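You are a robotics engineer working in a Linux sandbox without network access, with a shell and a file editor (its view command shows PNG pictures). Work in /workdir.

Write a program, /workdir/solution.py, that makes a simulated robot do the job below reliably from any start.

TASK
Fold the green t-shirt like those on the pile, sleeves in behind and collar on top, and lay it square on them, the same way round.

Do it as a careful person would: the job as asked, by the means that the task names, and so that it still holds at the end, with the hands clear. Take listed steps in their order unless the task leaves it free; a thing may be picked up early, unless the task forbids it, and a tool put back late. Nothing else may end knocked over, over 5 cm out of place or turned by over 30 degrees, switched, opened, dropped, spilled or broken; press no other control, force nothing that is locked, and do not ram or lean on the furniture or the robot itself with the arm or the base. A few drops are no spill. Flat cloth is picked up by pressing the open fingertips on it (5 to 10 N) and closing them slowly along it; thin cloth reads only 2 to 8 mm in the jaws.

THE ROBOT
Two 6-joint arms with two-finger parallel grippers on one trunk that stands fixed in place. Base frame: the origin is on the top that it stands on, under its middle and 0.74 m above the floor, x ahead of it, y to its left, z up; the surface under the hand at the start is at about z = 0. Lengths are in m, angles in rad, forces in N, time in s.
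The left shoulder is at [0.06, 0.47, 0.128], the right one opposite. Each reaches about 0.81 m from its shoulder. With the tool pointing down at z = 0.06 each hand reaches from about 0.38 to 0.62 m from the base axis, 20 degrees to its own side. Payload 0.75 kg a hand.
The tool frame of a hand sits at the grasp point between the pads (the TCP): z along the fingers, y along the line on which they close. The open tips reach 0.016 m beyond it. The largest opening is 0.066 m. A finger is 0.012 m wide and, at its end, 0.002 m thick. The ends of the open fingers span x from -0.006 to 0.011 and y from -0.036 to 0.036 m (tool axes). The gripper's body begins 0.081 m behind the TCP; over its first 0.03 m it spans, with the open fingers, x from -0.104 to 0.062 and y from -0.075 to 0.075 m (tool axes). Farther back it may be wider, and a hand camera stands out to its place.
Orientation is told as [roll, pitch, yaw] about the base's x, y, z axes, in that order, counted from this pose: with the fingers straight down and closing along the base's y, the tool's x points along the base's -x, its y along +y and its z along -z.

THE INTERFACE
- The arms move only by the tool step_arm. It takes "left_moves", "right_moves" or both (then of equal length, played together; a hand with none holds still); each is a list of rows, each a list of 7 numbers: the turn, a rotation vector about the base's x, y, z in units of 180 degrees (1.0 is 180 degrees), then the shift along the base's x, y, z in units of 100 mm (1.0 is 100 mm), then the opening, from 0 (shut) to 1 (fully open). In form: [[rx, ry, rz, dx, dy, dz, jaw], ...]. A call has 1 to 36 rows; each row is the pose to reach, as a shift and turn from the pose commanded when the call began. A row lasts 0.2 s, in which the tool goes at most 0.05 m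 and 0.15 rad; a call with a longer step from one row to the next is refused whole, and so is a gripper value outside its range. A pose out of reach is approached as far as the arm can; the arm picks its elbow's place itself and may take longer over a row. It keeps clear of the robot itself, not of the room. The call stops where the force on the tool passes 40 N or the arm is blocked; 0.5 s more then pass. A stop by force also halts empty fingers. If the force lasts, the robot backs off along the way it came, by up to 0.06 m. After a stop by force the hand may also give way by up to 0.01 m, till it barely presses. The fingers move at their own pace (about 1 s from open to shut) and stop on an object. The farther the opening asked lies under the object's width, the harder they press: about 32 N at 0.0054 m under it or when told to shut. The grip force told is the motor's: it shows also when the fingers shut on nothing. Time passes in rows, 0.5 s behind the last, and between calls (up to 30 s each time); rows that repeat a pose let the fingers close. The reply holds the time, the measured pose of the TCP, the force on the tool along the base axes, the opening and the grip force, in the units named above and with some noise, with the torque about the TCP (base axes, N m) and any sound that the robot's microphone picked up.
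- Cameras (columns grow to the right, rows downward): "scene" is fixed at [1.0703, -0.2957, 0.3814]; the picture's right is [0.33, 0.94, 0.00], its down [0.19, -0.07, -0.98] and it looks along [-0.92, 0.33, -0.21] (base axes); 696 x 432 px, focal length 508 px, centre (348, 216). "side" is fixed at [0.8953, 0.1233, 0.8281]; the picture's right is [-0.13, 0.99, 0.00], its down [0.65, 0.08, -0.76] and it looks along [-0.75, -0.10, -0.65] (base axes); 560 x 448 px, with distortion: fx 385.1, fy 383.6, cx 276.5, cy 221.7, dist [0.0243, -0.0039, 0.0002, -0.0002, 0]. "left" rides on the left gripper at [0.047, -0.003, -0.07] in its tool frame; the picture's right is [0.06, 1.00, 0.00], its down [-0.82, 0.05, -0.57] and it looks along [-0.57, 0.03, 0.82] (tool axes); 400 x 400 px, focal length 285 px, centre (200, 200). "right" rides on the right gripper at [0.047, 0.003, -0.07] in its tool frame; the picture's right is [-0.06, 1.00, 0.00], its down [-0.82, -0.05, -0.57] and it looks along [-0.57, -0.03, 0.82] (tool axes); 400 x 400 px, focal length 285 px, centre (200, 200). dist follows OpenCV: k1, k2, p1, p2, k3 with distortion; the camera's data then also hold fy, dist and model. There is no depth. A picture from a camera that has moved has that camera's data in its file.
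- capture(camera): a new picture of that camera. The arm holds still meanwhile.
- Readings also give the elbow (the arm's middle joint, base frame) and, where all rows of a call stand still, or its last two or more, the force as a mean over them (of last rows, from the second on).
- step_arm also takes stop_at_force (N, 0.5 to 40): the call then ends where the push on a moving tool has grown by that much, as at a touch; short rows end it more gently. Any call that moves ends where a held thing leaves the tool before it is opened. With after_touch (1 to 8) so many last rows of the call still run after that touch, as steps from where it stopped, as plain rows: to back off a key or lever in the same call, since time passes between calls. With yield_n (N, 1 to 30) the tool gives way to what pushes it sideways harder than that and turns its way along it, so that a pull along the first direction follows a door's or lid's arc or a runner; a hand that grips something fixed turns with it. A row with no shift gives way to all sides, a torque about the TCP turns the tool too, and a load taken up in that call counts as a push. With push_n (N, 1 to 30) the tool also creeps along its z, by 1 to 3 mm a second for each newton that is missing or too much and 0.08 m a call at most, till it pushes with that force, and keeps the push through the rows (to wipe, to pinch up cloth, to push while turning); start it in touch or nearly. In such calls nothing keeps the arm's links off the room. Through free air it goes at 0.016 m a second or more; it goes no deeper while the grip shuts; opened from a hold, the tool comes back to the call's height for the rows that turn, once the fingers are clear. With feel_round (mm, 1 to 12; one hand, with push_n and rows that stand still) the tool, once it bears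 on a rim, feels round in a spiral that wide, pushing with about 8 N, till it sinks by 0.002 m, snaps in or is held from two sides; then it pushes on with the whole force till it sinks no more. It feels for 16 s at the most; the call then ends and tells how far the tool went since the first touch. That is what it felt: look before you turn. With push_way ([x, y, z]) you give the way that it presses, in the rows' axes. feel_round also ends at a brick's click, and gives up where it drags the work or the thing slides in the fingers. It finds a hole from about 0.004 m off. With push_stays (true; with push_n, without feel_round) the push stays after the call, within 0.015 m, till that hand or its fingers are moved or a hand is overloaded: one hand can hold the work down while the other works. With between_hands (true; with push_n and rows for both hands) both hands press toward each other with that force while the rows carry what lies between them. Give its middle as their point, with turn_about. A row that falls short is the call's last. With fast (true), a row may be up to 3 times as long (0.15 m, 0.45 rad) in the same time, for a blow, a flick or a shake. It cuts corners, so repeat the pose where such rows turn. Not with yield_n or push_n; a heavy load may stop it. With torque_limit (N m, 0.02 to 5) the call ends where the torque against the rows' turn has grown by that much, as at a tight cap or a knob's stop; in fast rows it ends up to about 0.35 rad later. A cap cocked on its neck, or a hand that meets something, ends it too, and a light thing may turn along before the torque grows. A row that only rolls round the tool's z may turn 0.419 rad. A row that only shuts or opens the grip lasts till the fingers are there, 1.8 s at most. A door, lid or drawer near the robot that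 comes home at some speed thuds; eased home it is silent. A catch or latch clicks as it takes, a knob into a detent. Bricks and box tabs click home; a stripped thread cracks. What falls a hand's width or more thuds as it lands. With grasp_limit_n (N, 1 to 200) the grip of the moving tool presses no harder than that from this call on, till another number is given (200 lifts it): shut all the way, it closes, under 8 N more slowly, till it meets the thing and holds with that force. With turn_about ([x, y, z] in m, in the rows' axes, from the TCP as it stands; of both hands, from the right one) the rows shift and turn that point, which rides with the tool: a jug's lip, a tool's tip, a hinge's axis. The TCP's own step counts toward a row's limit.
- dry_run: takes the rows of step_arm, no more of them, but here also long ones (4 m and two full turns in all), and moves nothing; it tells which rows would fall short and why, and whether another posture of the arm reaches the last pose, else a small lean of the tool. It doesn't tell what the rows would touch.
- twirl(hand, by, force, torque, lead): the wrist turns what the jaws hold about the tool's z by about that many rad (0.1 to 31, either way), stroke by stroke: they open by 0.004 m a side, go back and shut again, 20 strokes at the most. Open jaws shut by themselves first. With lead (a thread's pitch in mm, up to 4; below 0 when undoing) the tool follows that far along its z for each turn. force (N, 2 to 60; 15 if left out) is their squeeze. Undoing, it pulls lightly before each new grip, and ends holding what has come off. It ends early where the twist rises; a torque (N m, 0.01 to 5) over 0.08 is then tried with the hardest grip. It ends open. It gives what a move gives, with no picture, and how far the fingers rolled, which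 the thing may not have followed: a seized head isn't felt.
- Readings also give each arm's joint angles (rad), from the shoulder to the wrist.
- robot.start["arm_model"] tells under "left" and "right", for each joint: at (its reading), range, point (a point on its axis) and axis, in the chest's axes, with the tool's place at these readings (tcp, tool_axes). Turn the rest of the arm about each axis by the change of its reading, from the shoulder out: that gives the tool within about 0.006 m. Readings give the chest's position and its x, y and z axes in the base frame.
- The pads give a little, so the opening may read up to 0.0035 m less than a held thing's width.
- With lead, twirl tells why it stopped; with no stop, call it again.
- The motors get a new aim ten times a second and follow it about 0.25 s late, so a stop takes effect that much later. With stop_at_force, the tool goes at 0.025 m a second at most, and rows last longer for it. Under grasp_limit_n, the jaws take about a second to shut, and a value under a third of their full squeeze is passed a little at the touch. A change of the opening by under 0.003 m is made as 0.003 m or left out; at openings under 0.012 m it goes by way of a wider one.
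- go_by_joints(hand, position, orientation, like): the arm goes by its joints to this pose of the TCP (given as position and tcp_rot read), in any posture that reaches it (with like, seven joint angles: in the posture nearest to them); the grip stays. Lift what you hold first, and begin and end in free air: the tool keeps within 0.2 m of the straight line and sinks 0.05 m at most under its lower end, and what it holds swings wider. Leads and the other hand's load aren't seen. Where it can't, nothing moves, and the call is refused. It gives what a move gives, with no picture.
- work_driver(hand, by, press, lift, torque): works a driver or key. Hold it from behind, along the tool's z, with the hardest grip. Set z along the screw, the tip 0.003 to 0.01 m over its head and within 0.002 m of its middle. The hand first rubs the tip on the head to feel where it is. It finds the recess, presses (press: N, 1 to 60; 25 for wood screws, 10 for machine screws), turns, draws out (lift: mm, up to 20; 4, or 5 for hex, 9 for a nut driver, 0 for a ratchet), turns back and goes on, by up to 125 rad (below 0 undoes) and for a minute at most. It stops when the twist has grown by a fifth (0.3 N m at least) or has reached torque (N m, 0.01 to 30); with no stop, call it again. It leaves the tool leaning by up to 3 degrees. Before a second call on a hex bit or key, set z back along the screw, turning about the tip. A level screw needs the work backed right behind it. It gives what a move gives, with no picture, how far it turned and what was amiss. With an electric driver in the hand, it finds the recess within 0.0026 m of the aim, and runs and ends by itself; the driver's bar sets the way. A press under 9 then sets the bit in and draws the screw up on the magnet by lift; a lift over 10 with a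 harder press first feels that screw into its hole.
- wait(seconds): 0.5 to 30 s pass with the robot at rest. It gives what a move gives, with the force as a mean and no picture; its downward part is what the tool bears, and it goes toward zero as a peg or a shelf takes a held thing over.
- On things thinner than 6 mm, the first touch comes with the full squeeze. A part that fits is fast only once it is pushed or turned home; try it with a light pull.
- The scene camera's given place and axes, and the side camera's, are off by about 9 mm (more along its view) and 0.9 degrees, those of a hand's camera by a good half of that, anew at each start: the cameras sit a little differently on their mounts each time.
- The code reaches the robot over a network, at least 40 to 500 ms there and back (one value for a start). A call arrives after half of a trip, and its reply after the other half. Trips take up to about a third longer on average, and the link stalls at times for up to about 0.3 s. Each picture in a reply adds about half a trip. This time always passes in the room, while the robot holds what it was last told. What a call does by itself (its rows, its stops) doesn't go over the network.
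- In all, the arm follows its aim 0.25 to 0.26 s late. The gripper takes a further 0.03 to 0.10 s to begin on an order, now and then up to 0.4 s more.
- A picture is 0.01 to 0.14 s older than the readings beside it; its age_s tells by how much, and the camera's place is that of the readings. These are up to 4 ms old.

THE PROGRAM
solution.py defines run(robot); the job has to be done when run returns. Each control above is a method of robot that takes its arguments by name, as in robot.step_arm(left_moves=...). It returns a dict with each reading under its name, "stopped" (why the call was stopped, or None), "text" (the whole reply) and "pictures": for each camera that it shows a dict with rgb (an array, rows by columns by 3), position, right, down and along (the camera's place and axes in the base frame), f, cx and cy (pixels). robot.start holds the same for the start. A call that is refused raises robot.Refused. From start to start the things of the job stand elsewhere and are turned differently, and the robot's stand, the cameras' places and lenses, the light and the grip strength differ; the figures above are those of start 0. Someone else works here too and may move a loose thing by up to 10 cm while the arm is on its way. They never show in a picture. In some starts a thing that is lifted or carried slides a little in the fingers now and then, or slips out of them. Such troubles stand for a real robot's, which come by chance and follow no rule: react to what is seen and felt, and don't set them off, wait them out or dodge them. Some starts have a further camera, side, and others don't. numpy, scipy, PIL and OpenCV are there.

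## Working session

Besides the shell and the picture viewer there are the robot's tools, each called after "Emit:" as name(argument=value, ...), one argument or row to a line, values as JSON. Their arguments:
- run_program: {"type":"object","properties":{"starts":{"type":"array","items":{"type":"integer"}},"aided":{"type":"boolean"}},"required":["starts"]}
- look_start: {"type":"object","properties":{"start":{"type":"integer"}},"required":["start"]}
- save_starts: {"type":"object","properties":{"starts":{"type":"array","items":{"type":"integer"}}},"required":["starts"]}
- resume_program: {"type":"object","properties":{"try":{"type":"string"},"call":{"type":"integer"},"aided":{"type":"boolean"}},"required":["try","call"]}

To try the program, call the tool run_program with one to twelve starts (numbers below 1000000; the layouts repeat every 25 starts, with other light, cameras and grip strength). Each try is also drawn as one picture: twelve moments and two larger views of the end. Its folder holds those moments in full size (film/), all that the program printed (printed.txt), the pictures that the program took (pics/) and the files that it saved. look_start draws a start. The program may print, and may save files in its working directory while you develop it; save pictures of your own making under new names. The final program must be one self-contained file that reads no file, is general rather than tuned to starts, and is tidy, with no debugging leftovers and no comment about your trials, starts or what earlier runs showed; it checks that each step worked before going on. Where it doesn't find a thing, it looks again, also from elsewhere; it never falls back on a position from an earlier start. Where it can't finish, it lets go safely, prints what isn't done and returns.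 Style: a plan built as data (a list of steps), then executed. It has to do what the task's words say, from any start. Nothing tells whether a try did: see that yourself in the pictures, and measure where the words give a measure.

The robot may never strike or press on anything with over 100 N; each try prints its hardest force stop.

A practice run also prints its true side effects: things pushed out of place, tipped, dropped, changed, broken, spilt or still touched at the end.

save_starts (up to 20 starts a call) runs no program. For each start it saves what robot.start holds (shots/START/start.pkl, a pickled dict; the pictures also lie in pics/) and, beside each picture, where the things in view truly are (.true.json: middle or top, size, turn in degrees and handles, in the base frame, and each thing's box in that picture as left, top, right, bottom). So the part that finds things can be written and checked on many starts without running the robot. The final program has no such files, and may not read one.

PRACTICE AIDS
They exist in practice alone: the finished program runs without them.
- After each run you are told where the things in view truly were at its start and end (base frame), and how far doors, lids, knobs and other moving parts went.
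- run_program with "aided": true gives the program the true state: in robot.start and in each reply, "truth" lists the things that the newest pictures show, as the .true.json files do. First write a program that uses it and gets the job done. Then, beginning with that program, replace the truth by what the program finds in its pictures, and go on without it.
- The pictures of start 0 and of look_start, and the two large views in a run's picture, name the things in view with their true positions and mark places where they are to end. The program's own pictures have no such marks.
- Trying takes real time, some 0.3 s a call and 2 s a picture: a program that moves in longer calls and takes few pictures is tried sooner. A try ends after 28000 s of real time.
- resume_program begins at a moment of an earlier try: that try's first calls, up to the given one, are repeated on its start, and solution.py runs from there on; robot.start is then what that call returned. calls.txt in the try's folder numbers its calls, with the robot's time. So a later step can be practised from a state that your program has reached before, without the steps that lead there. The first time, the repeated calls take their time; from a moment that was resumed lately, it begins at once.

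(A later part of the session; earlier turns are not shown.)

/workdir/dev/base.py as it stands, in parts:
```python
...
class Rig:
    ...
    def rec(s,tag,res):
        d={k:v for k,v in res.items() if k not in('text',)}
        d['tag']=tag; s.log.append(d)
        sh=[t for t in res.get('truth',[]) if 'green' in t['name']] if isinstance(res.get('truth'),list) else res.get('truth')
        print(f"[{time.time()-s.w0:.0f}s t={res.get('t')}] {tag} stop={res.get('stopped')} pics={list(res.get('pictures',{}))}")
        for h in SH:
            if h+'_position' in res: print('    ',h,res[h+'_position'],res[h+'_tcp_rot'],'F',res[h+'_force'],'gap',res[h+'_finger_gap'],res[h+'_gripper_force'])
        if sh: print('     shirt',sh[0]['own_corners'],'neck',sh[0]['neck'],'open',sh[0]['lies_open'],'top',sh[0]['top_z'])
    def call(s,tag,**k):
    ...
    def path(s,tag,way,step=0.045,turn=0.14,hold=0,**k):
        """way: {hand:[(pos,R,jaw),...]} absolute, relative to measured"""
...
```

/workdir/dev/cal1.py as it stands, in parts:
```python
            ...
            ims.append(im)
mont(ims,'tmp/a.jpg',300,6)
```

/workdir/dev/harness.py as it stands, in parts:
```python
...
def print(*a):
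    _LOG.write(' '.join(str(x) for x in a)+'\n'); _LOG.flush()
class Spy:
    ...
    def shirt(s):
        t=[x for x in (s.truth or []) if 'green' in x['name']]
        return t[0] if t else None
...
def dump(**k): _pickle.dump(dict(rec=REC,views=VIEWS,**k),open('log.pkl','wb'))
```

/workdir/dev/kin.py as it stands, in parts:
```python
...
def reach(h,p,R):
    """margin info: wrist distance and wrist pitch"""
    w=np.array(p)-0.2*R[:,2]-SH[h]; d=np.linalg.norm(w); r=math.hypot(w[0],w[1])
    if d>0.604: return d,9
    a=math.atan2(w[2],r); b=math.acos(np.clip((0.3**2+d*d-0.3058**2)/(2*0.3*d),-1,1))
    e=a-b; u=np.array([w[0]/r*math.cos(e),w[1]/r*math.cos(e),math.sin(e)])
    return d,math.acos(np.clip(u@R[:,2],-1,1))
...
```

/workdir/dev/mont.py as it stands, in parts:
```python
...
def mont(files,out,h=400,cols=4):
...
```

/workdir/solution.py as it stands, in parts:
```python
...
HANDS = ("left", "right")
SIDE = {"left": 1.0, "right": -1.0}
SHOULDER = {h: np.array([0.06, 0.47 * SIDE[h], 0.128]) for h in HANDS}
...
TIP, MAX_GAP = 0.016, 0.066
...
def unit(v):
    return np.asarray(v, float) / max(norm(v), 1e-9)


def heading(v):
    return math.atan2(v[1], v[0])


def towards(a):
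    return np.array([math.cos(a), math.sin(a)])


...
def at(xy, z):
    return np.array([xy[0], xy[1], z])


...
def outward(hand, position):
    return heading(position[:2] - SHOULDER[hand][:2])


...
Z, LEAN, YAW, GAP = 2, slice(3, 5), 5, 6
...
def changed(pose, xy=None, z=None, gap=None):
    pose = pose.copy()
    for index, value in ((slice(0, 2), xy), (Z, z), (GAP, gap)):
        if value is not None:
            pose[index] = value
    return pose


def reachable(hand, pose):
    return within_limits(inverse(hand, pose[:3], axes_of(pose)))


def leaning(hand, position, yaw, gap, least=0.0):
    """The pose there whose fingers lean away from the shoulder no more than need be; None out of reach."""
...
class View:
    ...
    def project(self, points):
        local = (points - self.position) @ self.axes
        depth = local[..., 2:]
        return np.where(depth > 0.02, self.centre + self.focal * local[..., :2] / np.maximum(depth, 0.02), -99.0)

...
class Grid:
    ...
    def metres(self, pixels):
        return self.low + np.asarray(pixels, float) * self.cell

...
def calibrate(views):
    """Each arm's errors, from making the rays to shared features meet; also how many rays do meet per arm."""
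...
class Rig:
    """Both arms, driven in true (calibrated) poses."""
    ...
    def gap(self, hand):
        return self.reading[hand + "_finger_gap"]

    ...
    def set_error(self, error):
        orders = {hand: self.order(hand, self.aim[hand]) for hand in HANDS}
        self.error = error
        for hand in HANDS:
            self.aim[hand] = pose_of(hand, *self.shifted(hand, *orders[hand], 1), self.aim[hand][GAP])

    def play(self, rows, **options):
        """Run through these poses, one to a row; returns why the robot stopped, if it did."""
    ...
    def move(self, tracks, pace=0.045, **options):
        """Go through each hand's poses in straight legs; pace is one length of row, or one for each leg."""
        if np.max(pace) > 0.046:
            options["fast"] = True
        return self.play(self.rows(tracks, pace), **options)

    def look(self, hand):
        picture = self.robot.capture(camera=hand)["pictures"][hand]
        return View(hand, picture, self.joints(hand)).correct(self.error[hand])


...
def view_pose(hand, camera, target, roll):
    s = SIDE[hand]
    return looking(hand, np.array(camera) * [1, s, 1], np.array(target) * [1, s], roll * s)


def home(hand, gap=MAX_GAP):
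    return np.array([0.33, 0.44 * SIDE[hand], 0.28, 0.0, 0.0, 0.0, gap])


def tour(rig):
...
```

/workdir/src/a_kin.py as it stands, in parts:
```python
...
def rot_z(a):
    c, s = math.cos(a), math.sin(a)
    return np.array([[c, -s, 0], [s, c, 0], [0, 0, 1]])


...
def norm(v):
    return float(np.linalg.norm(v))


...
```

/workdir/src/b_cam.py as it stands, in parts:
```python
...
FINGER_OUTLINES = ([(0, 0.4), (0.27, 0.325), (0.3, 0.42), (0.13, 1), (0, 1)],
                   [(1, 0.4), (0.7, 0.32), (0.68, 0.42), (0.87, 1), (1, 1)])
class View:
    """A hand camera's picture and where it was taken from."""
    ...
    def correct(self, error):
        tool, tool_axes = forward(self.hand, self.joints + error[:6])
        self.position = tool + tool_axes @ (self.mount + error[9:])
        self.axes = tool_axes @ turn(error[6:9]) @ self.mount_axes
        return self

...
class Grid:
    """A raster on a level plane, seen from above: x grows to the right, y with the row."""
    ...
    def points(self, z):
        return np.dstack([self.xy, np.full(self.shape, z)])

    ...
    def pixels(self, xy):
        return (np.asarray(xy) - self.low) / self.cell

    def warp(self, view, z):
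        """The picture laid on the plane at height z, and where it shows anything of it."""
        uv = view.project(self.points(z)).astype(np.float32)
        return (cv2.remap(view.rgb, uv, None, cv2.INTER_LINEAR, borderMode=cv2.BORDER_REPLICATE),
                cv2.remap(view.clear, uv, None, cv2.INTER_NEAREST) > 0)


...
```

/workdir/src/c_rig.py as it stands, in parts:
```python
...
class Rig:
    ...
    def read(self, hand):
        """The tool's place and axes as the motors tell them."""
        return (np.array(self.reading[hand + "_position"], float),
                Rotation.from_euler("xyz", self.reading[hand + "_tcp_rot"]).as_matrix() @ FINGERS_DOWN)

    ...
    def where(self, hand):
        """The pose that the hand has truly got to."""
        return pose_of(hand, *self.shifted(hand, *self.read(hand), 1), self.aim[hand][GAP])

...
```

Emit:
run_program(
  starts=[0,1,2,4,6,7,9,11,13,15,22,24],
)

```text
start 0: the program ran to its end; ended at 65 s after 45 calls; force stops 0; side effects: none; picture: runs/005_start0/film.png
truly, at the start (base frame, m): green t-shirt middle [0.274, -0.116, 0.029], its own corners (two of the hem, then the upper outer ends) [[0.322, -0.105, 0.001], [0.274, -0.103, 0.001], [0.22, -0.038, 0.002], [0.294, -0.217, 0.005]], the middle of its top edge [0.223, -0.139, 0.002], 22% lying open; folded t-shirt middle [0.307, 0.483, 0.031], turned 91.0 degrees; folded t-shirt middle [0.309, 0.48, 0.01], turned 89.0 degrees
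truly, at the end (base frame, m): green t-shirt middle [0.274, -0.116, 0.029], its own corners (two of the hem, then the upper outer ends) [[0.322, -0.105, 0.001], [0.274, -0.103, 0.001], [0.22, -0.038, 0.002], [0.294, -0.217, 0.005]], the middle of its top edge [0.223, -0.139, 0.002], 22% lying open; folded t-shirt middle [0.307, 0.483, 0.031], turned 91.0 degrees; folded t-shirt middle [0.309, 0.48, 0.01], turned 89.0 degrees

start 1: the program ran to its end; ended at 65 s after 45 calls; force stops 0; side effects: none; picture: runs/005_start1/film.png
truly, at the start (base frame, m): green t-shirt middle [0.286, -0.086, 0.029], its own corners (two of the hem, then the upper outer ends) [[0.332, -0.066, 0.001], [0.284, -0.074, 0.001], [0.219, -0.019, 0.002], [0.325, -0.181, 0.005]], the middle of its top edge [0.24, -0.118, 0.002], 22% lying open
truly, at the end (base frame, m): green t-shirt middle [0.286, -0.086, 0.029], its own corners (two of the hem, then the upper outer ends) [[0.332, -0.066, 0.001], [0.284, -0.074, 0.001], [0.219, -0.019, 0.002], [0.325, -0.181, 0.005]], the middle of its top edge [0.24, -0.118, 0.002], 22% lying open; folded t-shirt middle [0.307, 0.483, 0.031], turned 91.0 degrees; folded t-shirt middle [0.309, 0.48, 0.01], turned 89.0 degrees

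start 2: the program ran to its end; ended at 60 s after 45 calls; force stops 0; side effects: none; picture: runs/005_start2/film.png
truly, at the start (base frame, m): green t-shirt middle [0.357, 0.249, 0.029], its own corners (two of the hem, then the upper outer ends) [[0.307, 0.249, 0.001], [0.354, 0.237, 0.001], [0.391, 0.161, 0.002], [0.36, 0.352, 0.005]], the middle of its top edge [0.412, 0.26, 0.002], 21% lying open; folded t-shirt middle [0.293, -0.383, 0.031], turned -89.0 degrees; folded t-shirt middle [0.291, -0.38, 0.01], turned -91.0 degrees
truly, at the end (base frame, m): green t-shirt middle [0.357, 0.249, 0.029], its own corners (two of the hem, then the upper outer ends) [[0.307, 0.249, 0.001], [0.354, 0.237, 0.001], [0.391, 0.161, 0.002], [0.36, 0.352, 0.005]], the middle of its top edge [0.412, 0.26, 0.002], 21% lying open; folded t-shirt middle [0.293, -0.383, 0.031], turned -89.0 degrees; folded t-shirt middle [0.291, -0.38, 0.01], turned -91.0 degrees

start 4: the program ran to its end; ended at 71 s after 45 calls; force stops 0; side effects: none; picture: runs/005_start4/film.png
truly, at the start (base frame, m): green t-shirt middle [0.434, -0.159, 0.029], its own corners (two of the hem, then the upper outer ends) [[0.481, -0.144, 0.001], [0.433, -0.147, 0.001], [0.374, -0.087, 0.002], [0.464, -0.258, 0.005]], the middle of its top edge [0.385, -0.187, 0.002], 22% lying open
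truly, at the end (base frame, m): green t-shirt middle [0.434, -0.159, 0.029], its own corners (two of the hem, then the upper outer ends) [[0.481, -0.144, 0.001], [0.433, -0.147, 0.001], [0.374, -0.087, 0.002], [0.464, -0.258, 0.005]], the middle of its top edge [0.385, -0.187, 0.002], 22% lying open; folded t-shirt middle [0.407, 0.483, 0.031], turned 91.0 degrees; folded t-shirt middle [0.409, 0.48, 0.01], turned 89.0 degrees

start 6: the program ran to its end; ended at 60 s after 45 calls; force stops 0; side effects: none; picture: runs/005_start6/film.png
truly, at the start (base frame, m): green t-shirt middle [0.179, -0.01, 0.029], its own corners (two of the hem, then the upper outer ends) [[0.219, -0.04, 0.001], [0.188, -0.002, 0.001], [0.202, 0.081, 0.002], [0.116, -0.092, 0.005]], the middle of its top edge [0.127, 0.013, 0.002], 22% lying open
truly, at the end (base frame, m): green t-shirt middle [0.179, -0.01, 0.029], its own corners (two of the hem, then the upper outer ends) [[0.219, -0.04, 0.001], [0.188, -0.002, 0.001], [0.202, 0.081, 0.002], [0.116, -0.092, 0.005]], the middle of its top edge [0.127, 0.013, 0.002], 22% lying open; folded t-shirt middle [0.559, 0.407, 0.031], turned 46.0 degrees; folded t-shirt middle [0.557, 0.404, 0.01], turned 44.0 degrees

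start 7: the program ran to its end; ended at 62 s after 45 calls; force stops 0; side effects: none; picture: runs/005_start7/film.png
truly, at the start (base frame, m): green t-shirt middle [0.401, 0.183, 0.029], its own corners (two of the hem, then the upper outer ends) [[0.352, 0.193, 0.001], [0.395, 0.171, 0.001], [0.416, 0.089, 0.002], [0.426, 0.283, 0.005]], the middle of its top edge [0.457, 0.182, 0.002], 22% lying open; folded t-shirt middle [0.343, -0.433, 0.031], turned -89.0 degrees; folded t-shirt middle [0.341, -0.43, 0.01], turned -91.0 degrees
truly, at the end (base frame, m): green t-shirt middle [0.401, 0.183, 0.029], its own corners (two of the hem, then the upper outer ends) [[0.352, 0.193, 0.001], [0.395, 0.171, 0.001], [0.416, 0.089, 0.002], [0.426, 0.283, 0.005]], the middle of its top edge [0.457, 0.182, 0.002], 22% lying open; folded t-shirt middle [0.343, -0.433, 0.031], turned -89.0 degrees; folded t-shirt middle [0.341, -0.43, 0.01], turned -91.0 degrees

start 9: the program ran to its end; ended at 63 s after 45 calls; force stops 0; side effects: none; picture: runs/005_start9/film.png
truly, at the start (base frame, m): green t-shirt middle [0.13, -0.055, 0.029], its own corners (two of the hem, then the upper outer ends) [[0.179, -0.063, 0.001], [0.135, -0.043, 0.001], [0.111, 0.038, 0.002], [0.11, -0.156, 0.005]], the middle of its top edge [0.074, -0.056, 0.002], 21% lying open; folded t-shirt middle [0.559, 0.407, 0.031], turned 46.0 degrees; folded t-shirt middle [0.557, 0.404, 0.01], turned 44.0 degrees
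truly, at the end (base frame, m): green t-shirt middle [0.13, -0.055, 0.029], its own corners (two of the hem, then the upper outer ends) [[0.179, -0.063, 0.001], [0.135, -0.043, 0.001], [0.111, 0.038, 0.002], [0.11, -0.156, 0.005]], the middle of its top edge [0.074, -0.056, 0.002], 21% lying open; folded t-shirt middle [0.559, 0.407, 0.031], turned 46.0 degrees; folded t-shirt middle [0.557, 0.404, 0.01], turned 44.0 degrees

start 11: the program ran to its end; ended at 66 s after 45 calls; force stops 0; side effects: none; picture: runs/005_start11/film.png
truly, at the start (base frame, m): green t-shirt middle [0.411, -0.096, 0.029], its own corners (two of the hem, then the upper outer ends) [[0.458, -0.08, 0.001], [0.41, -0.084, 0.001], [0.35, -0.024, 0.002], [0.442, -0.195, 0.005]], the middle of its top edge [0.363, -0.125, 0.002], 21% lying open
truly, at the end (base frame, m): green t-shirt middle [0.411, -0.096, 0.029], its own corners (two of the hem, then the upper outer ends) [[0.458, -0.08, 0.001], [0.41, -0.084, 0.001], [0.35, -0.024, 0.002], [0.442, -0.195, 0.005]], the middle of its top edge [0.363, -0.125, 0.002], 21% lying open; folded t-shirt middle [0.407, 0.483, 0.031], turned 91.0 degrees; folded t-shirt middle [0.409, 0.48, 0.01], turned 89.0 degrees

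start 13: the program ran to its end; ended at 73 s after 45 calls; force stops 0; side effects: none; picture: runs/005_start13/film.png
truly, at the start (base frame, m): green t-shirt middle [0.167, 0.055, 0.029], its own corners (two of the hem, then the upper outer ends) [[0.134, 0.018, 0.001], [0.174, 0.044, 0.001], [0.256, 0.022, 0.002], [0.092, 0.126, 0.005]], the middle of its top edge [0.195, 0.103, 0.002], 22% lying open
truly, at the end (base frame, m): green t-shirt middle [0.167, 0.055, 0.029], its own corners (two of the hem, then the upper outer ends) [[0.134, 0.018, 0.001], [0.174, 0.044, 0.001], [0.256, 0.022, 0.002], [0.092, 0.126, 0.005]], the middle of its top edge [0.195, 0.103, 0.002], 22% lying open; folded t-shirt middle [0.549, -0.417, 0.031], turned -44.0 degrees; folded t-shirt middle [0.545, -0.416, 0.01], turned -46.0 degrees

start 15: the program ran to its end; ended at 68 s after 45 calls; force stops 0; side effects: none; picture: runs/005_start15/film.png
truly, at the start (base frame, m): green t-shirt middle [0.184, 0.008, 0.029], its own corners (two of the hem, then the upper outer ends) [[0.151, -0.03, 0.001], [0.191, -0.002, 0.001], [0.273, -0.023, 0.002], [0.107, 0.078, 0.005]], the middle of its top edge [0.212, 0.057, 0.002], 22% lying open; folded t-shirt middle [0.549, -0.417, 0.031], turned -44.0 degrees
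truly, at the end (base frame, m): green t-shirt middle [0.184, 0.008, 0.029], its own corners (two of the hem, then the upper outer ends) [[0.151, -0.03, 0.001], [0.191, -0.002, 0.001], [0.273, -0.023, 0.002], [0.107, 0.078, 0.005]], the middle of its top edge [0.212, 0.057, 0.002], 22% lying open; folded t-shirt middle [0.549, -0.417, 0.031], turned -44.0 degrees; folded t-shirt middle [0.545, -0.416, 0.01], turned -46.0 degrees

start 22: the program ran to its end; ended at 69 s after 45 calls; force stops 0; side effects: none; picture: runs/005_start22/film.png
truly, at the start (base frame, m): green t-shirt middle [0.14, 0.085, 0.029], its own corners (two of the hem, then the upper outer ends) [[0.111, 0.046, 0.001], [0.148, 0.076, 0.001], [0.231, 0.061, 0.002], [0.059, 0.149, 0.005]], the middle of its top edge [0.164, 0.136, 0.002], 22% lying open; folded t-shirt middle [0.549, -0.417, 0.031], turned -44.0 degrees
truly, at the end (base frame, m): green t-shirt middle [0.14, 0.085, 0.029], its own corners (two of the hem, then the upper outer ends) [[0.111, 0.046, 0.001], [0.148, 0.076, 0.001], [0.231, 0.061, 0.002], [0.059, 0.149, 0.005]], the middle of its top edge [0.164, 0.136, 0.002], 22% lying open; folded t-shirt middle [0.549, -0.417, 0.031], turned -44.0 degrees; folded t-shirt middle [0.545, -0.416, 0.01], turned -46.0 degrees

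start 24: the program ran to its end; ended at 62 s after 45 calls; force stops 0; side effects: none; picture: runs/005_start24/film.png
truly, at the start (base frame, m): green t-shirt middle [0.145, -0.052, 0.029], its own corners (two of the hem, then the upper outer ends) [[0.173, -0.093, 0.001], [0.157, -0.048, 0.001], [0.198, 0.026, 0.002], [0.058, -0.108, 0.005]], the middle of its top edge [0.105, -0.013, 0.002], 22% lying open
truly, at the end (base frame, m): green t-shirt middle [0.145, -0.052, 0.029], its own corners (two of the hem, then the upper outer ends) [[0.173, -0.093, 0.001], [0.157, -0.048, 0.001], [0.198, 0.026, 0.002], [0.058, -0.108, 0.005]], the middle of its top edge [0.105, -0.013, 0.002], 22% lying open; folded t-shirt middle [0.559, 0.407, 0.031], turned 46.0 degrees; folded t-shirt middle [0.558, 0.404, 0.01], turned 44.0 degrees
```

```bash
cd /workdir; cut -c1-250 runs/005_start0/log.txt | head -40; for r in runs/005*; do echo $r $(grep -c 'stop=[^N]' $r/log.txt) $(grep -c TEXT $r/log.txt) $(grep '^[0-9]' $r/log.txt | cut -c1-5) $(grep '#' $r/log.txt | tail -1 | cut -c1-30); done
```

```text
  #1 [1s t=0.8] step_arm rows=1 {'fast': True} stop=None | l [0.3367, 0.4417, 0.2807] F[2.4, -0.2, 1.1] gap 0.066 | r [0.3348, -0.4395, 0.281] F[2.4, 0.6, 1.0] gap 0.066
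       off(mm) l [7. 2. 1.] aim [0.33  0.44  0.28  0.    0.    0.    0.066] r [5. 1. 1.] aim [ 0.33  -0.44   0.28   0.     0.     0.     0.066]
  #2 [4s t=5.0] step_arm rows=17 {'fast': True} stop=None | l [0.2991, 0.1115, 0.4682] F[-2.6, 3.0, -2.4] gap 0.066 | r [0.2983, -0.3648, 0.4693] F[0.4, -0.6, -0.8] gap 0.066
       off(mm) l [-1.  0. -3.] aim [ 0.3    0.111  0.471  0.216 -0.904  1.938  0.066] r [ 4.  0. -4.] aim [ 0.295 -0.365  0.473  0.543  0.443  3.118  0.066]
  #5 [7s t=7.8] step_arm rows=8 {'fast': True} stop=None | l [0.3934, 0.1314, 0.3203] F[-5.6, 2.6, -3.2] gap 0.066 | r [0.405, -0.3695, 0.4178] F[-1.3, -0.9, -0.5] gap 0.066
       off(mm) l [ 1.  2. -3.] aim [ 0.392  0.129  0.323 -0.523 -0.82   1.264  0.066] r [0. 1. 1.] aim [ 0.405 -0.37   0.416  0.625 -0.292  2.864  0.066]
  #8 [10s t=11.1] step_arm rows=10 {'fast': True} stop=None | l [0.2189, 0.0948, 0.3376] F[-3.5, 3.0, -3.9] gap 0.066 | r [0.4051, -0.4657, 0.3257] F[-2.9, -0.9, -2.9] gap 0.066
       off(mm) l [ 0. -2. -1.] aim [ 0.219  0.097  0.339 -0.609 -0.182 -0.188  0.066] r [ 0. -1.  1.] aim [ 0.405 -0.464  0.325 -0.196 -0.154  1.586  0.066]
  #11 [13s t=13.9] step_arm rows=8 {'fast': True} stop=None | l [0.2694, 0.125, 0.2806] F[2.8, -6.1, 3.3] gap 0.066 | r [0.3277, -0.3724, 0.2794] F[3.6, 2.1, 1.4] gap 0.066
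       off(mm) l [ 2. -4. -6.] aim [ 0.268  0.129  0.287  0.055  0.132 -1.042  0.066] r [ 2.  2. -2.] aim [ 0.326 -0.375  0.281  0.077 -0.733  1.134  0.066]
  #14 [18s t=18.2] step_arm rows=15 {'fast': True} stop=None | l [0.3605, 0.1836, 0.3672] F[1.3, -1.7, 3.2] gap 0.066 | r [0.3251, -0.4582, 0.2861] F[-0.4, 0.1, 1.0] gap 0.066
       off(mm) l [-0. -3.  0.] aim [ 0.361  0.186  0.367  0.353  0.322 -2.174  0.066] r [ 0. -1.  3.] aim [ 0.325 -0.457  0.283 -0.099  0.733 -0.806  0.066]
  #17 [21s t=21.1] step_arm rows=8 {'fast': True} stop=None | l [0.2563, 0.0792, 0.2944] F[1.7, -3.5, 1.4] gap 0.066 | r [0.4389, -0.41, 0.2958] F[-3.7, -0.4, -1.6] gap 0.066
       off(mm) l [ 2. -4. -7.] aim [ 0.255  0.083  0.301  0.288 -0.202 -3.112  0.066] r [ 0. -1. -1.] aim [ 0.439 -0.409  0.297 -0.244  0.471 -1.402  0.066]
  #20 [24s t=24.4] step_arm rows=10 {'fast': True} stop=None | l [0.4147, 0.1602, 0.4379] F[-3.8, 3.3, -5.3] gap 0.066 | r [0.3651, -0.4107, 0.4355] F[1.6, -0.1, 1.6] gap 0.066
       off(mm) l [ 3.  1. -1.] aim [ 0.412  0.159  0.439  0.464 -0.463 -3.476  0.066] r [ 4. -1. -1.] aim [ 0.361 -0.409  0.436  0.502  0.462 -2.546  0.066]
  #23 [30s t=30.6] step_arm rows=25 {'fast': True} stop=None | l [0.3667, 0.4101, 0.4359] F[2.0, -0.6, 2.4] gap 0.066 | r [0.4135, -0.158, 0.437] F[-4.2, -3.1, -5.5] gap 0.066
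       off(mm) l [ 5.  1. -0.] aim [ 0.361  0.409  0.436  0.502 -0.462  2.546  0.066] r [ 2.  1. -2.] aim [ 0.412 -0.159  0.439  0.464  0.463  3.476  0.066]
  #26 [33s t=33.9] step_arm rows=10 {'fast': True} stop=None | l [0.4389, 0.4107, 0.2968] F[-5.1, -0.4, -3.2] gap 0.066 | r [0.2544, -0.082, 0.3042] F[0.4, 0.9, 1.4] gap 0.066
       off(mm) l [ 0.  1. -0.] aim [ 0.439  0.409  0.297 -0.244 -0.471  1.402  0.066] r [-0.  1.  3.] aim [ 0.255 -0.083  0.301  0.288  0.202  3.112  0.066]
  #29 [36s t=36.8] step_arm rows=8 {'fast': True} stop=None | l [0.3282, 0.4571, 0.281] F[4.3, 1.0, 1.0] gap 0.066 | r [0.3612, -0.1838, 0.3681] F[-2.6, -4.6, -4.3] gap 0.066
       off(mm) l [ 3. -0. -2.] aim [ 0.325  0.457  0.283 -0.099 -0.733  0.806  0.066] r [0. 3. 1.] aim [ 0.361 -0.186  0.367  0.353 -0.322  2.174  0.066]
  #32 [39s t=41.0] step_arm rows=15 {'fast': True} stop=None | l [0.3244, 0.3755, 0.2815] F[-2.0, 1.7, -1.6] gap 0.066 | r [0.2692, -0.1262, 0.2798] F[4.1, 5.1, 3.6] gap 0.066
       off(mm) l [-1.  1.  0.] aim [ 0.326  0.375  0.281  0.077  0.733 -1.134  0.066] r [ 2.  3. -7.] aim [ 0.268 -0.129  0.287  0.055 -0.132  1.042  0.066]
  #35 [42s t=43.9] step_arm rows=8 {'fast': True} stop=None | l [0.405, 0.4643, 0.3258] F[-3.3, 0.8, -2.1] gap 0.066 | r [0.2186, -0.0969, 0.3391] F[0.6, 1.8, 1.9] gap 0.066
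       off(mm) l [-0.  0.  1.] aim [ 0.405  0.464  0.325 -0.196  0.154 -1.586  0.066] r [0. 0. 0.] aim [ 0.219 -0.097  0.339 -0.609  0.182  0.188  0.066]
  #38 [46s t=47.2] step_arm rows=10 {'fast': True} stop=None | l [0.4082, 0.3673, 0.4131] F[2.8, -1.8, 3.2] gap 0.066 | r [0.3922, -0.1304, 0.3198] F[-4.6, -2.3, -2.3] gap 0.066
       off(mm) l [ 3. -3. -3.] aim [ 0.405  0.37   0.416  0.625  0.292 -2.864  0.066] r [-0. -1. -3.] aim [ 0.392 -0.129  0.323 -0.523  0.82  -1.264  0.066]
  #41 [49s t=50.0] step_arm rows=8 {'fast': True} stop=None | l [0.2997, 0.3657, 0.4749] F[2.0, -1.4, 3.8] gap 0.066 | r [0.3046, -0.1064, 0.4607] F[1.0, -0.2, -0.8] gap 0.066
       off(mm) l [5. 1. 1.] aim [ 0.295  0.365  0.473  0.543 -0.443 -3.118  0.066] r [  4.   5. -10.] aim [ 0.3   -0.111  0.471  0.216  0.904 -1.938  0.066]
500 {'left': array([-0.013,  0.001, -0.003,  0.05 ,  0.026,  0.029, -0.004,  0.002,  0.   ,  0.001,  0.001,  0.002]), 'right': array([ 0.034,  0.004, -0.   , -0.122,  0.006, -0.039, -0.   ,  0.003, -0.001,  0.004,  0.001, -0.008])}
  #44 [81s t=64.3] step_arm rows=15 {'fast': True} stop=None | l [0.332, 0.4343, 0.2846] F[0.7, 1.0, 1.1] gap 0.066 | r [0.33, -0.4232, 0.2834] F[2.8, -0.3, 2.3] gap 0.066
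       off(mm) l [-2.  1.  5.] aim [0.33  0.44  0.28  0.    0.    0.    0.066] r [1. 2. 1.] aim [ 0.33  -0.44   0.28   0.     0.     0.     0.066]
  #45 [82s t=65.2] step_arm rows=1 {'fast': True} stop=None | l [0.3321, 0.4344, 0.2842] F[-0.1, -0.2, 1.6] gap 0.066 | r [0.3302, -0.4234, 0.2828] F[2.8, 0.3, 2.1] gap 0.066
       off(mm) l [-2.  1.  4.] aim [0.33  0.44  0.28  0.    0.    0.    0.066] r [1. 2. 0.] aim [ 0.33  -0.44   0.28   0.     0.     0.     0.066]
runs/005_start0 0 0 500 { #45 [82s t=65.2] step_arm ro
runs/005_start1 0 0 414 { #45 [82s t=64.6] step_arm ro
runs/005_start11 0 0 413 { #45 [90s t=65.5] step_arm ro
runs/005_start13 0 0 903 { #45 [82s t=72.8] step_arm ro
runs/005_start15 0 0 941 { #45 [77s t=67.6] step_arm ro
runs/005_start2 0 0 439 { #45 [68s t=59.5] step_arm ro
runs/005_start22 0 0 848 { #45 [88s t=68.8] step_arm ro
runs/005_start24 0 0 532 { #45 [78s t=62.1] step_arm ro
runs/005_start4 0 0 494 { #45 [88s t=70.6] step_arm ro
runs/005_start6 0 0 313 { #45 [82s t=59.6] step_arm ro
runs/005_start7 0 0 578 { #45 [73s t=62.3] step_arm ro
runs/005_start9 0 0 461 { #45 [89s t=62.8] step_arm ro
```

```bash
cd /workdir; cat > dev/lib.py <<'E'
import pickle,glob,sys,json,re,os
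for f in sorted(glob.glob('/workdir/src/[a-y]_*.py')): exec(open(f).read())
sys.path.insert(0,'/workdir/dev'); from mont import mont
np.set_printoptions(precision=3,suppress=True,linewidth=220)
def mkview(d,err=None):
    v=View.__new__(View); v.hand=d['hand']; v.joints=d['joints']; v.rgb=d['rgb']; v.focal=d['focal']; v.centre=d['centre']; v.mount=d['mount']; v.mount_axes=d['mount_axes']; v.truth=d['truth']; v.n=d['n']
    v.clear=np.full(v.rgb.shape[:2],255,np.uint8)
    for o in FINGER_OUTLINES: cv2.fillPoly(v.clear,[np.int32(np.array(o)*v.clear.shape[::-1])],0)
    return v.correct(d['error'] if err is None else err[v.hand])
def load(r): return pickle.load(open(f'{r}/log.pkl','rb'))
def runs(n): return sorted(glob.glob(f'/workdir/runs/{n:03d}_*'),key=lambda r:int(re.findall(r'start(\d+)',r)[0]))
def stno(r): return int(re.findall(r'start(\d+)',r)[0])
PILES={0:(0.307,0.483,91),1:(0.307,0.483,91),2:(0.293,-0.383,-89),3:(0.307,0.483,91),4:(0.407,0.483,91),5:(0.407,0.483,91),6:(0.559,0.407,46),7:(0.343,-0.433,-89),9:(0.559,0.407,46),11:(0.407,0.483,91),13:(0.549,-0.417,-44),15:(0.549,-0.417,-44),22:(0.549,-0.417,-44),24:(0.559,0.407,46)}
def rect(x,y,a,w=0.189,l=0.229):
    return np.array([[-w,-l],[w,-l],[w,l],[-w,l]])/2@rot_z(math.radians(a))[:2,:2].T+[x,y]
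E
cat > dev/t4.py <<'E'
exec(open('/workdir/dev/lib.py').read())
ims=[]
G=Grid((-0.2,-0.9),(0.9,0.9),0.004)
for r in runs(5):
    D=load(r); V=[mkview(d,D['error']) for d in D['views']]
    W=[G.warp(v,0.0) for v in V]
    S=np.array([np.where((s&(np.linalg.norm(G.points(0)-v.position,axis=-1)<0.9))[...,None],c,np.nan) for (c,s),v in zip(W,V)],np.float32)
    m=np.nan_to_num(np.nanmedian(S,0)).astype(np.uint8)[...,::-1].copy()
    cv2.polylines(m,[np.int32(G.pixels(rect(*PILES[stno(r)])))],True,(255,0,255),1)
    for x in np.arange(-0.2,0.9,0.1):
        for y in np.arange(-0.9,0.9,0.1): cv2.circle(m,np.int32(np.round(G.pixels([x,y]))),1,(255,0,0),-1)
    cv2.putText(m,str(stno(r)),(5,20),0,0.7,(0,255,255),2)
    ims.append(m)
cv2.imwrite('tmp/a.jpg',np.vstack([np.hstack(ims[:6]),np.hstack(ims[6:])]))
E
python3 dev/t4.py 2>/dev/null
```

```text
(no output)
```

View /workdir/tmp/a.jpg

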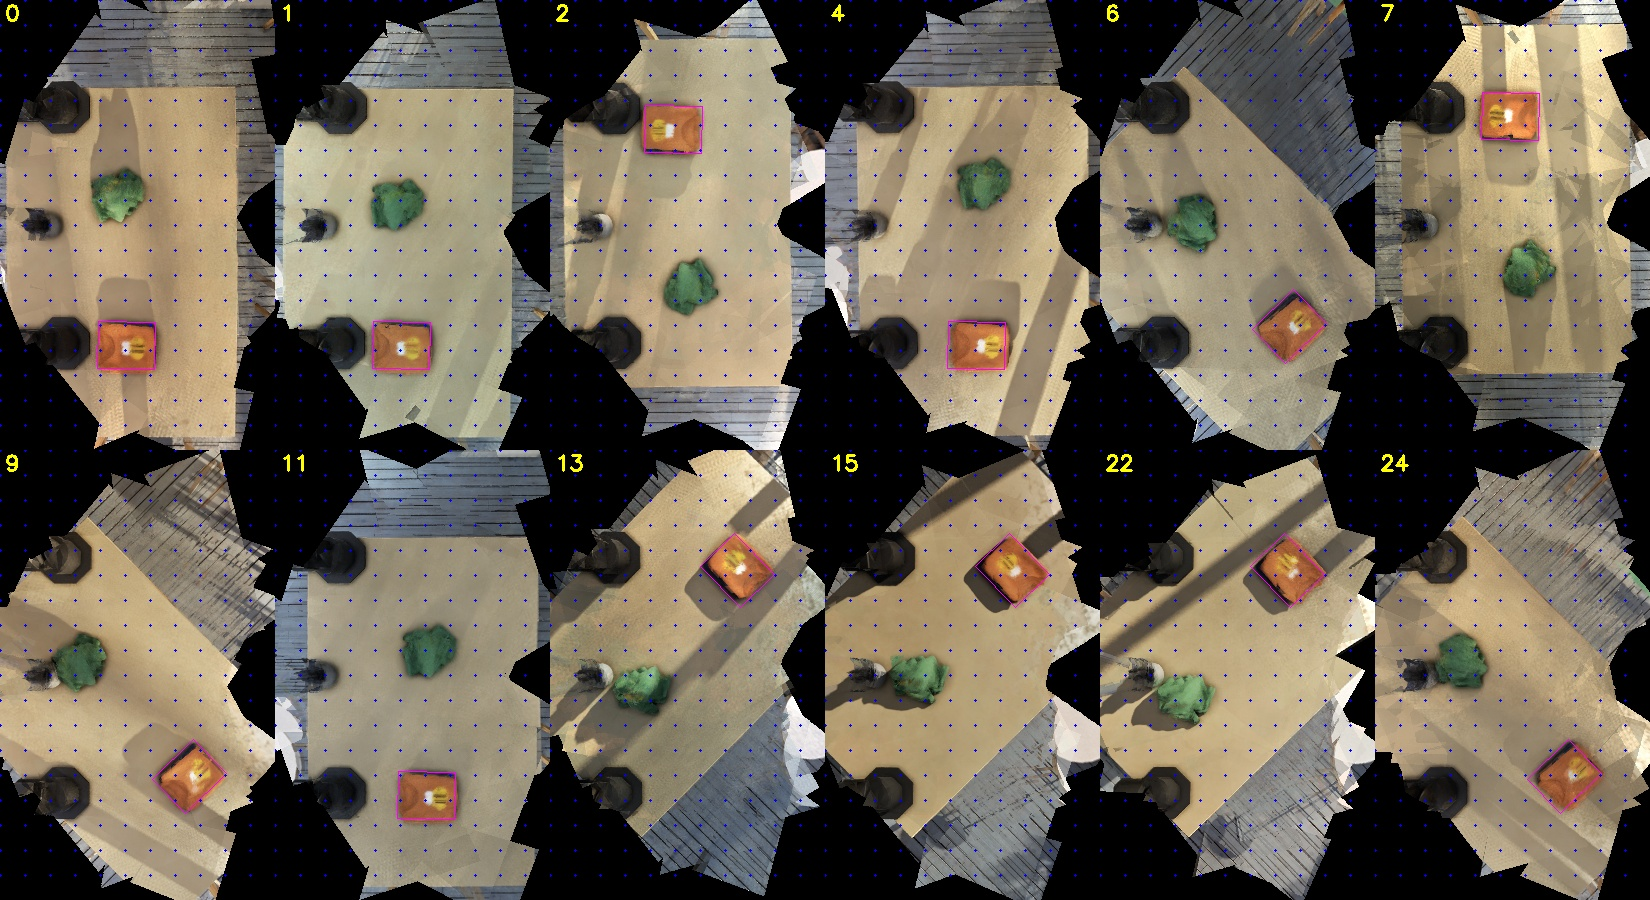

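```bash
cd /workdir; cat > src/e_see.py <<'E'


# ---------------------------------------------------------- seeing the cloth

TABLE_GRID = Grid((-0.05, -0.6), (0.8, 0.6), 0.002)


def tones(rgb):
    """Logarithms of red over green and blue over green, and of the brightness."""
    logs = np.log(cv2.GaussianBlur(rgb.astype(np.float32), (0, 0), 0.8) + 4)
    return logs[..., 0] - logs[..., 1], logs[..., 2] - logs[..., 1], logs[..., 1]


def sort_colours(rgb):
    """Masks of green cloth, of yellow print and of the robot's black in a hand camera's picture."""
    red, blue, light = tones(rgb)
    warm = (red > 0.0) & (red < 0.45) & (blue < -0.08) & (blue > -0.7) & (light > 4.2)
    table = [np.median(t[warm]) if warm.sum() > 2000 else usual
             for t, usual in ((red, 0.15), (blue, -0.32), (light, 5.1))]
    red, blue, light = red - table[0], blue - table[1], light - table[2]
    green = (red < -0.27) & (blue - red * -0.55 < 0.08) & (light > -2.6)
    yellow = (blue < -0.45) & (red > -0.15) & (red < 0.36) & (light > -1.2)
    black = ~green & ~yellow & (light < -1.05)
    return green, yellow, black
E
cat > dev/t5.py <<'E'
exec(open('/workdir/dev/lib.py').read())
ims=[]
for r in runs(5):
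    D=load(r)
    for i in (0,27):
        v=mkview(D['views'][i]); g,y,b=sort_colours(v.rgb); im=v.rgb[...,::-1].copy()
        o=im.copy(); o[g]=(255,0,255); o[y]=(255,255,0); o[b]=(0,0,160)
        ims.append(cv2.addWeighted(im,0.5,o,0.5,0))
mont(ims,'tmp/a.jpg',280,6)
E
python3 dev/t5.py
```

```text
(no output)
```

View /workdir/tmp/a.jpg

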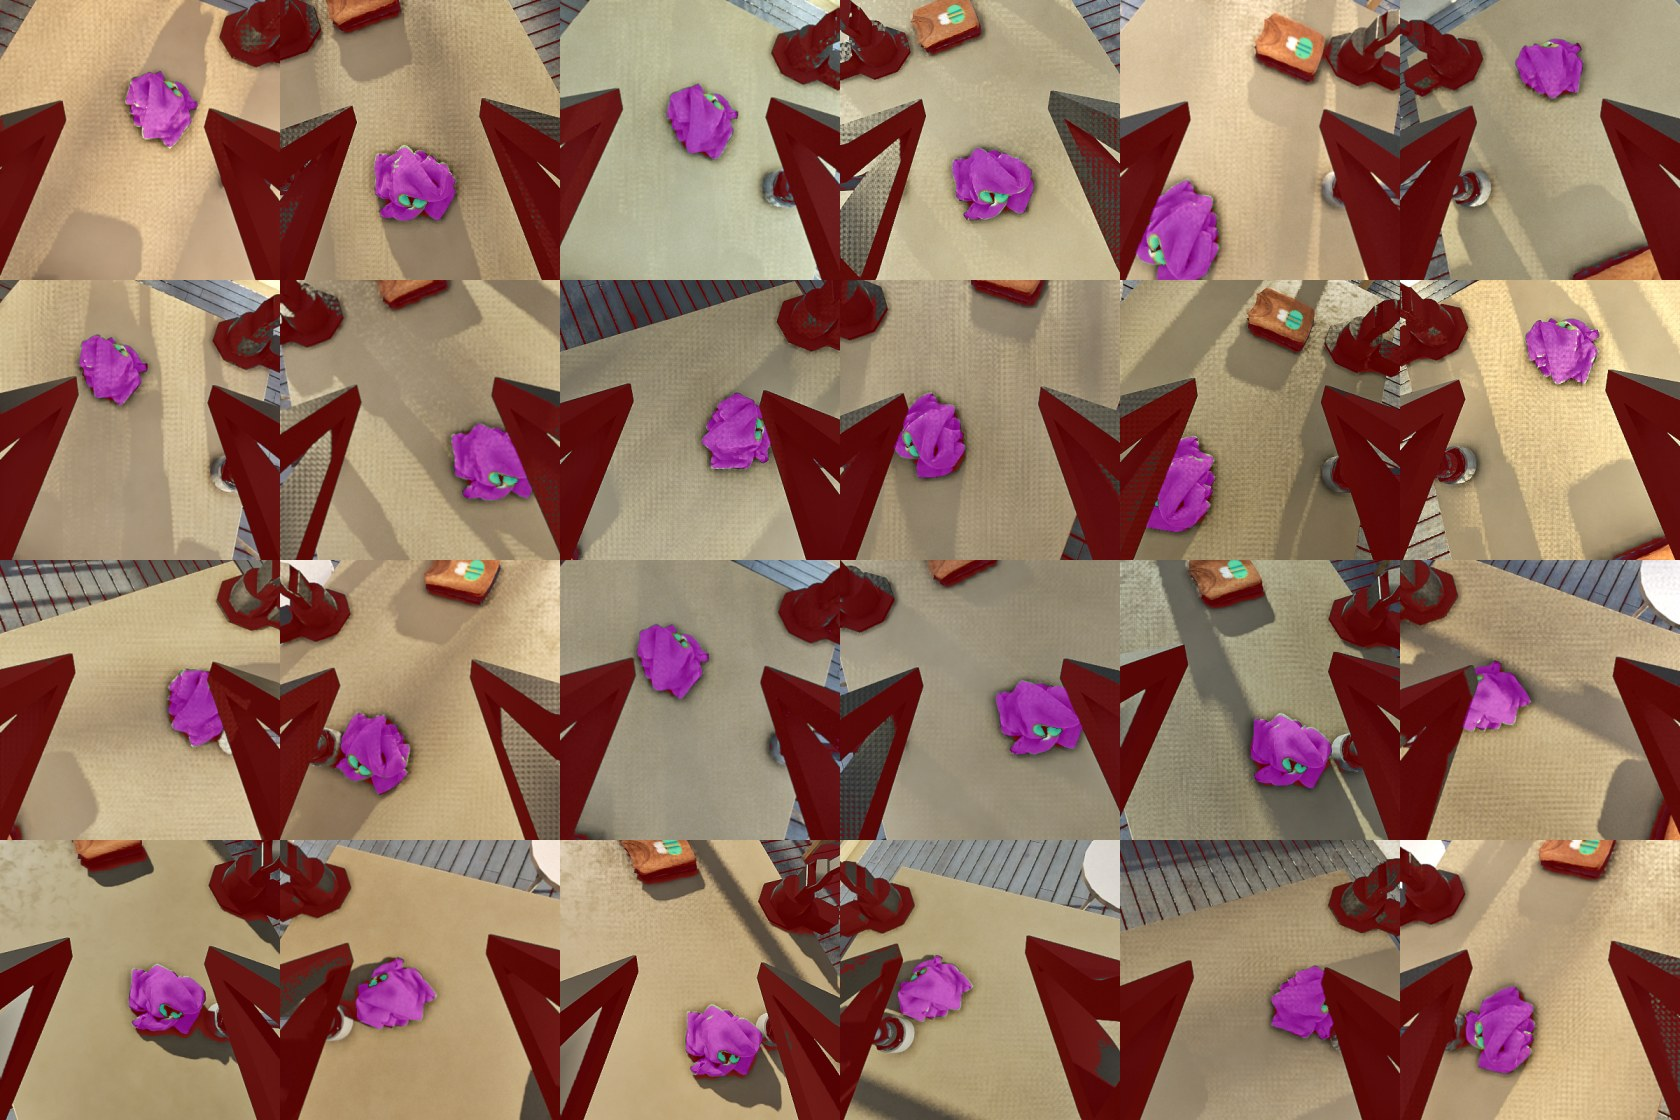

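```bash
cd /workdir; cat >> src/e_see.py <<'E'


def largest(mask):
    labels, count = ndimage.label(mask)
    return labels == 1 + np.argmax(np.bincount(labels.ravel())[1:]) if count else mask


def disc(radius):
    return cv2.getStructuringElement(cv2.MORPH_ELLIPSE, (2 * radius + 1, 2 * radius + 1))


class Footprint:
    """The shirt as it lies on the table, put together from several pictures."""

    def __init__(self, views, z=0.006, grid=TABLE_GRID):
        self.grid, self.views = grid, views
        cloth, bare, green, yellow = (np.zeros(grid.shape) for _ in range(4))
        for view in views:
            uv = view.project(grid.points(z)).astype(np.float32)
            g, y, b, seen = (cv2.remap(np.float32(m), uv, None, cv2.INTER_LINEAR) > 0.5
                             for m in (*sort_colours(view.rgb), view.clear > 0))
            green += g & seen
            yellow += y & seen
            cloth += (g | y) & seen
            bare += seen & ~g & ~y & ~b
        mask = cv2.morphologyEx(np.uint8(cloth > bare), cv2.MORPH_CLOSE, disc(2))
        labels, count = ndimage.label(cv2.morphologyEx(mask, cv2.MORPH_OPEN, disc(1)))
        greens = np.bincount(labels.ravel(), (green > 0).ravel(), count + 1)[1:]
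        self.mask = ndimage.binary_fill_holes(labels == 1 + greens.argmax()) if count else labels > 0
        self.print = self.mask & (yellow > green)
        self.area = self.mask.sum() * grid.cell ** 2
        if self.area > 0:
            self.centre = grid.xy[self.mask].mean(0)
            contour = max(cv2.findContours(np.uint8(self.mask), cv2.RETR_EXTERNAL, cv2.CHAIN_APPROX_NONE)[0], key=len)
            self.outline = grid.metres(contour[:, 0])

    def tip(self, score):
        """The best-scoring point of the outline, and the way from it into the cloth."""
        point = self.outline[np.argmax(score(self.outline))]
        near = self.mask & (np.linalg.norm(self.grid.xy - point, axis=-1) < 0.05)
        return point, unit(self.grid.xy[near].mean(0) - point)
E
cat > src/f_hands.py <<'E'


# ------------------------------------------------------------ handling cloth

SURVEY_VIEW = ((0.34, 0.18, 0.57), (0.35, 0.07), 2.9)


def other(hand):
    return HANDS[1 - HANDS.index(hand)]


def survey(rig, hands=HANDS):
    poses = {hand: view_pose(hand, *SURVEY_VIEW) for hand in hands}
    rig.move({hand: [changed(rig.aim[hand], z=max(rig.aim[hand][Z], 0.12)), poses[hand], poses[hand]]
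              for hand in hands}, 0.12)
    return Footprint([rig.look(hand) for hand in hands])


def pinch_pose(hand, xy, closing, gap, z=0.0, yaw_near=None):
    """Fingertips on the level z about xy, closing as nearly that way as they can; with a cost for the compromise."""
    out = outward(hand, xy)
    wanted = heading(closing) + math.pi / 2
    near = out if yaw_near is None else yaw_near
    wanted += math.pi * round((near - wanted) / math.pi)
    options = []
    for swing in (0.0, 0.2, -0.2, 0.4, -0.4, 0.6, -0.6, 0.9, -0.9, 1.2, -1.2):
        along = towards(wanted + swing)
        along = along if along @ towards(out) > 0 else -along
        for lean in np.arange(0.0, 0.7, 0.05):
            pose = np.r_[xy - TIP * math.sin(lean) * along, z + TIP * math.cos(lean), lean * along, wanted + swing, gap]
            if reachable(hand, pose) and reachable(hand, changed(pose, z=z + 0.07)):
                options.append((abs(swing) + 0.7 * lean, pose))
                break
    return min(options, key=lambda option: option[0]) if options else (math.inf, None)


def pinch(rig, poses, press=0.010):
    """Press the open fingertips on the cloth and close them slowly along it."""
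    rig.move({h: [changed(p, z=p[Z] + 0.09), changed(p, z=p[Z] + 0.02), changed(p, z=p[Z] - press)]
              for h, p in poses.items()}, (0.12, 0.045, 0.012))
    rig.play({h: [changed(rig.aim[h], gap=g) for g in np.linspace(p[GAP], 0, 7)[1:]] for h, p in poses.items()})
    return all(rig.gap(hand) > 0.001 for hand in poses)


def held(hand, xy, z, yaw, least=0.0):
    """A pose for carrying, drawn in toward the shoulder as far as it is out of reach."""
    xy = np.array(xy, float)
    while (pose := leaning(hand, at(xy, z), yaw, 0.0, least)) is None:
        xy -= 0.01 * towards(outward(hand, xy))
    return pose
E
cat > dev/e4.py <<'E'
def tru(spy,rig):
    t=spy.shirt()
    if t: print('   TRUTH',t['own_corners'],t['neck'],t['lies_open'],t['top_z'])
def best_pinch(xy,closing,gap,hands=HANDS):
    o=[(*pinch_pose(h,xy,closing,gap),h) for h in hands]
    c,p,h=min(o,key=lambda a:a[0]+0.3*norm(xy-SHOULDER[a[2]][:2])); print('pinch',h,xy,c); return h,p
def hoist_drag(rig,h,end=(0.42,0.28,0.2)):
    s=SIDE[h]; a=rig.aim[h]; yaw=a[YAW]
    rig.move({h:[changed(a,z=0.12),held(h,(0.24,0.06*s),0.4,yaw),held(h,(0.22,0.02*s),0.64,yaw),held(h,(0.22,0.02*s),0.64,yaw),held(h,(0.24,0.0),0.58,yaw),held(h,(0.33,0.1*s),0.4,yaw),held(h,(end[0],end[1]*s),end[2],yaw)]},(0.04,0.07,0.07,0.04,0.04,0.045,0.045))
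def run(robot):
    spy=Spy(robot); rig=Rig(spy); err=None
    try:
        views=tour(rig)
        err,n=calibrate(views); print(n,err); rig.set_error(err)
        f=survey(rig); tru(spy,rig)
        p,d=f.tip(lambda o:np.linalg.norm(o-f.centre,axis=1)-3*np.maximum(0,0.17-o[:,0]))
        h,pose=best_pinch(p+0.02*d,d,0.05)
        rig.move({other(h):[home(other(h))]},0.12)
        print(pinch(rig,{h:pose})); hoist_drag(rig,h,(0.42,0.25,0.12)); rig.look(h); tru(spy,rig)
        drop=rig.aim[h][:2]
        rig.move({h:[changed(rig.aim[h],gap=MAX_GAP)]})
        f=survey(rig); tru(spy,rig)
        p,d=f.tip(lambda o:np.linalg.norm(o-drop,axis=1))
        h,pose=best_pinch(p+0.02*d,d,0.05); o=other(h)
        rig.move({o:[home(o)]},0.12)
        print(pinch(rig,{h:pose})); hoist_drag(rig,h,(0.42,0.3,0.25)); rig.look(h); tru(spy,rig)
        f=survey(rig,(o,)); tru(spy,rig); drop=rig.aim[h][:2]
        p,d=f.tip(lambda q:(q-drop)@unit(np.array([0.22,0])-drop))
        o,pose=best_pinch(p+0.02*d,d,0.05,(o,))
        print(pinch(rig,{o:pose}))
        yaw={k:math.pi/2+math.pi*round((rig.aim[k][YAW]+0.3*(outward(k,np.array([.3,0.25*SIDE[k]]))-rig.aim[k][YAW])-math.pi/2)/math.pi) for k in HANDS}
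        def both(x,w,z): return {k:held(k,(x,SIDE[k]*w/2),z,yaw[k],0.5) for k in HANDS}
        b=both(0.45,0.42,0.45)
        rig.move({h:[rig.aim[h],b[h]],o:[changed(rig.aim[o],z=0.15),b[o]]})
        for k in HANDS: rig.look(k)
        tru(spy,rig)
        b=both(0.45,0.72,0.45)
        rig.move({k:[b[k]] for k in HANDS},0.01,stop_at_force=7)
        w=norm(rig.where('left')[:3]-rig.where('right')[:3]); print('width',w)
        spy.capture(camera='scene'); tru(spy,rig)
        w-=0.01
        P=[both(0.58,w,0.42),both(0.58,w,0.36),both(0.25,w,0.08),both(0.18,w,0.03)]
        rig.move({k:[b[k] for b in P] for k in HANDS})
        rig.move({k:[changed(rig.aim[k],gap=MAX_GAP)] for k in HANDS})
        f=survey(rig); tru(spy,rig)
    finally: dump(error=err)
E
cat src/[a-f]_*.py dev/harness.py dev/e4.py > solution.py
```

```text
(no output)
```

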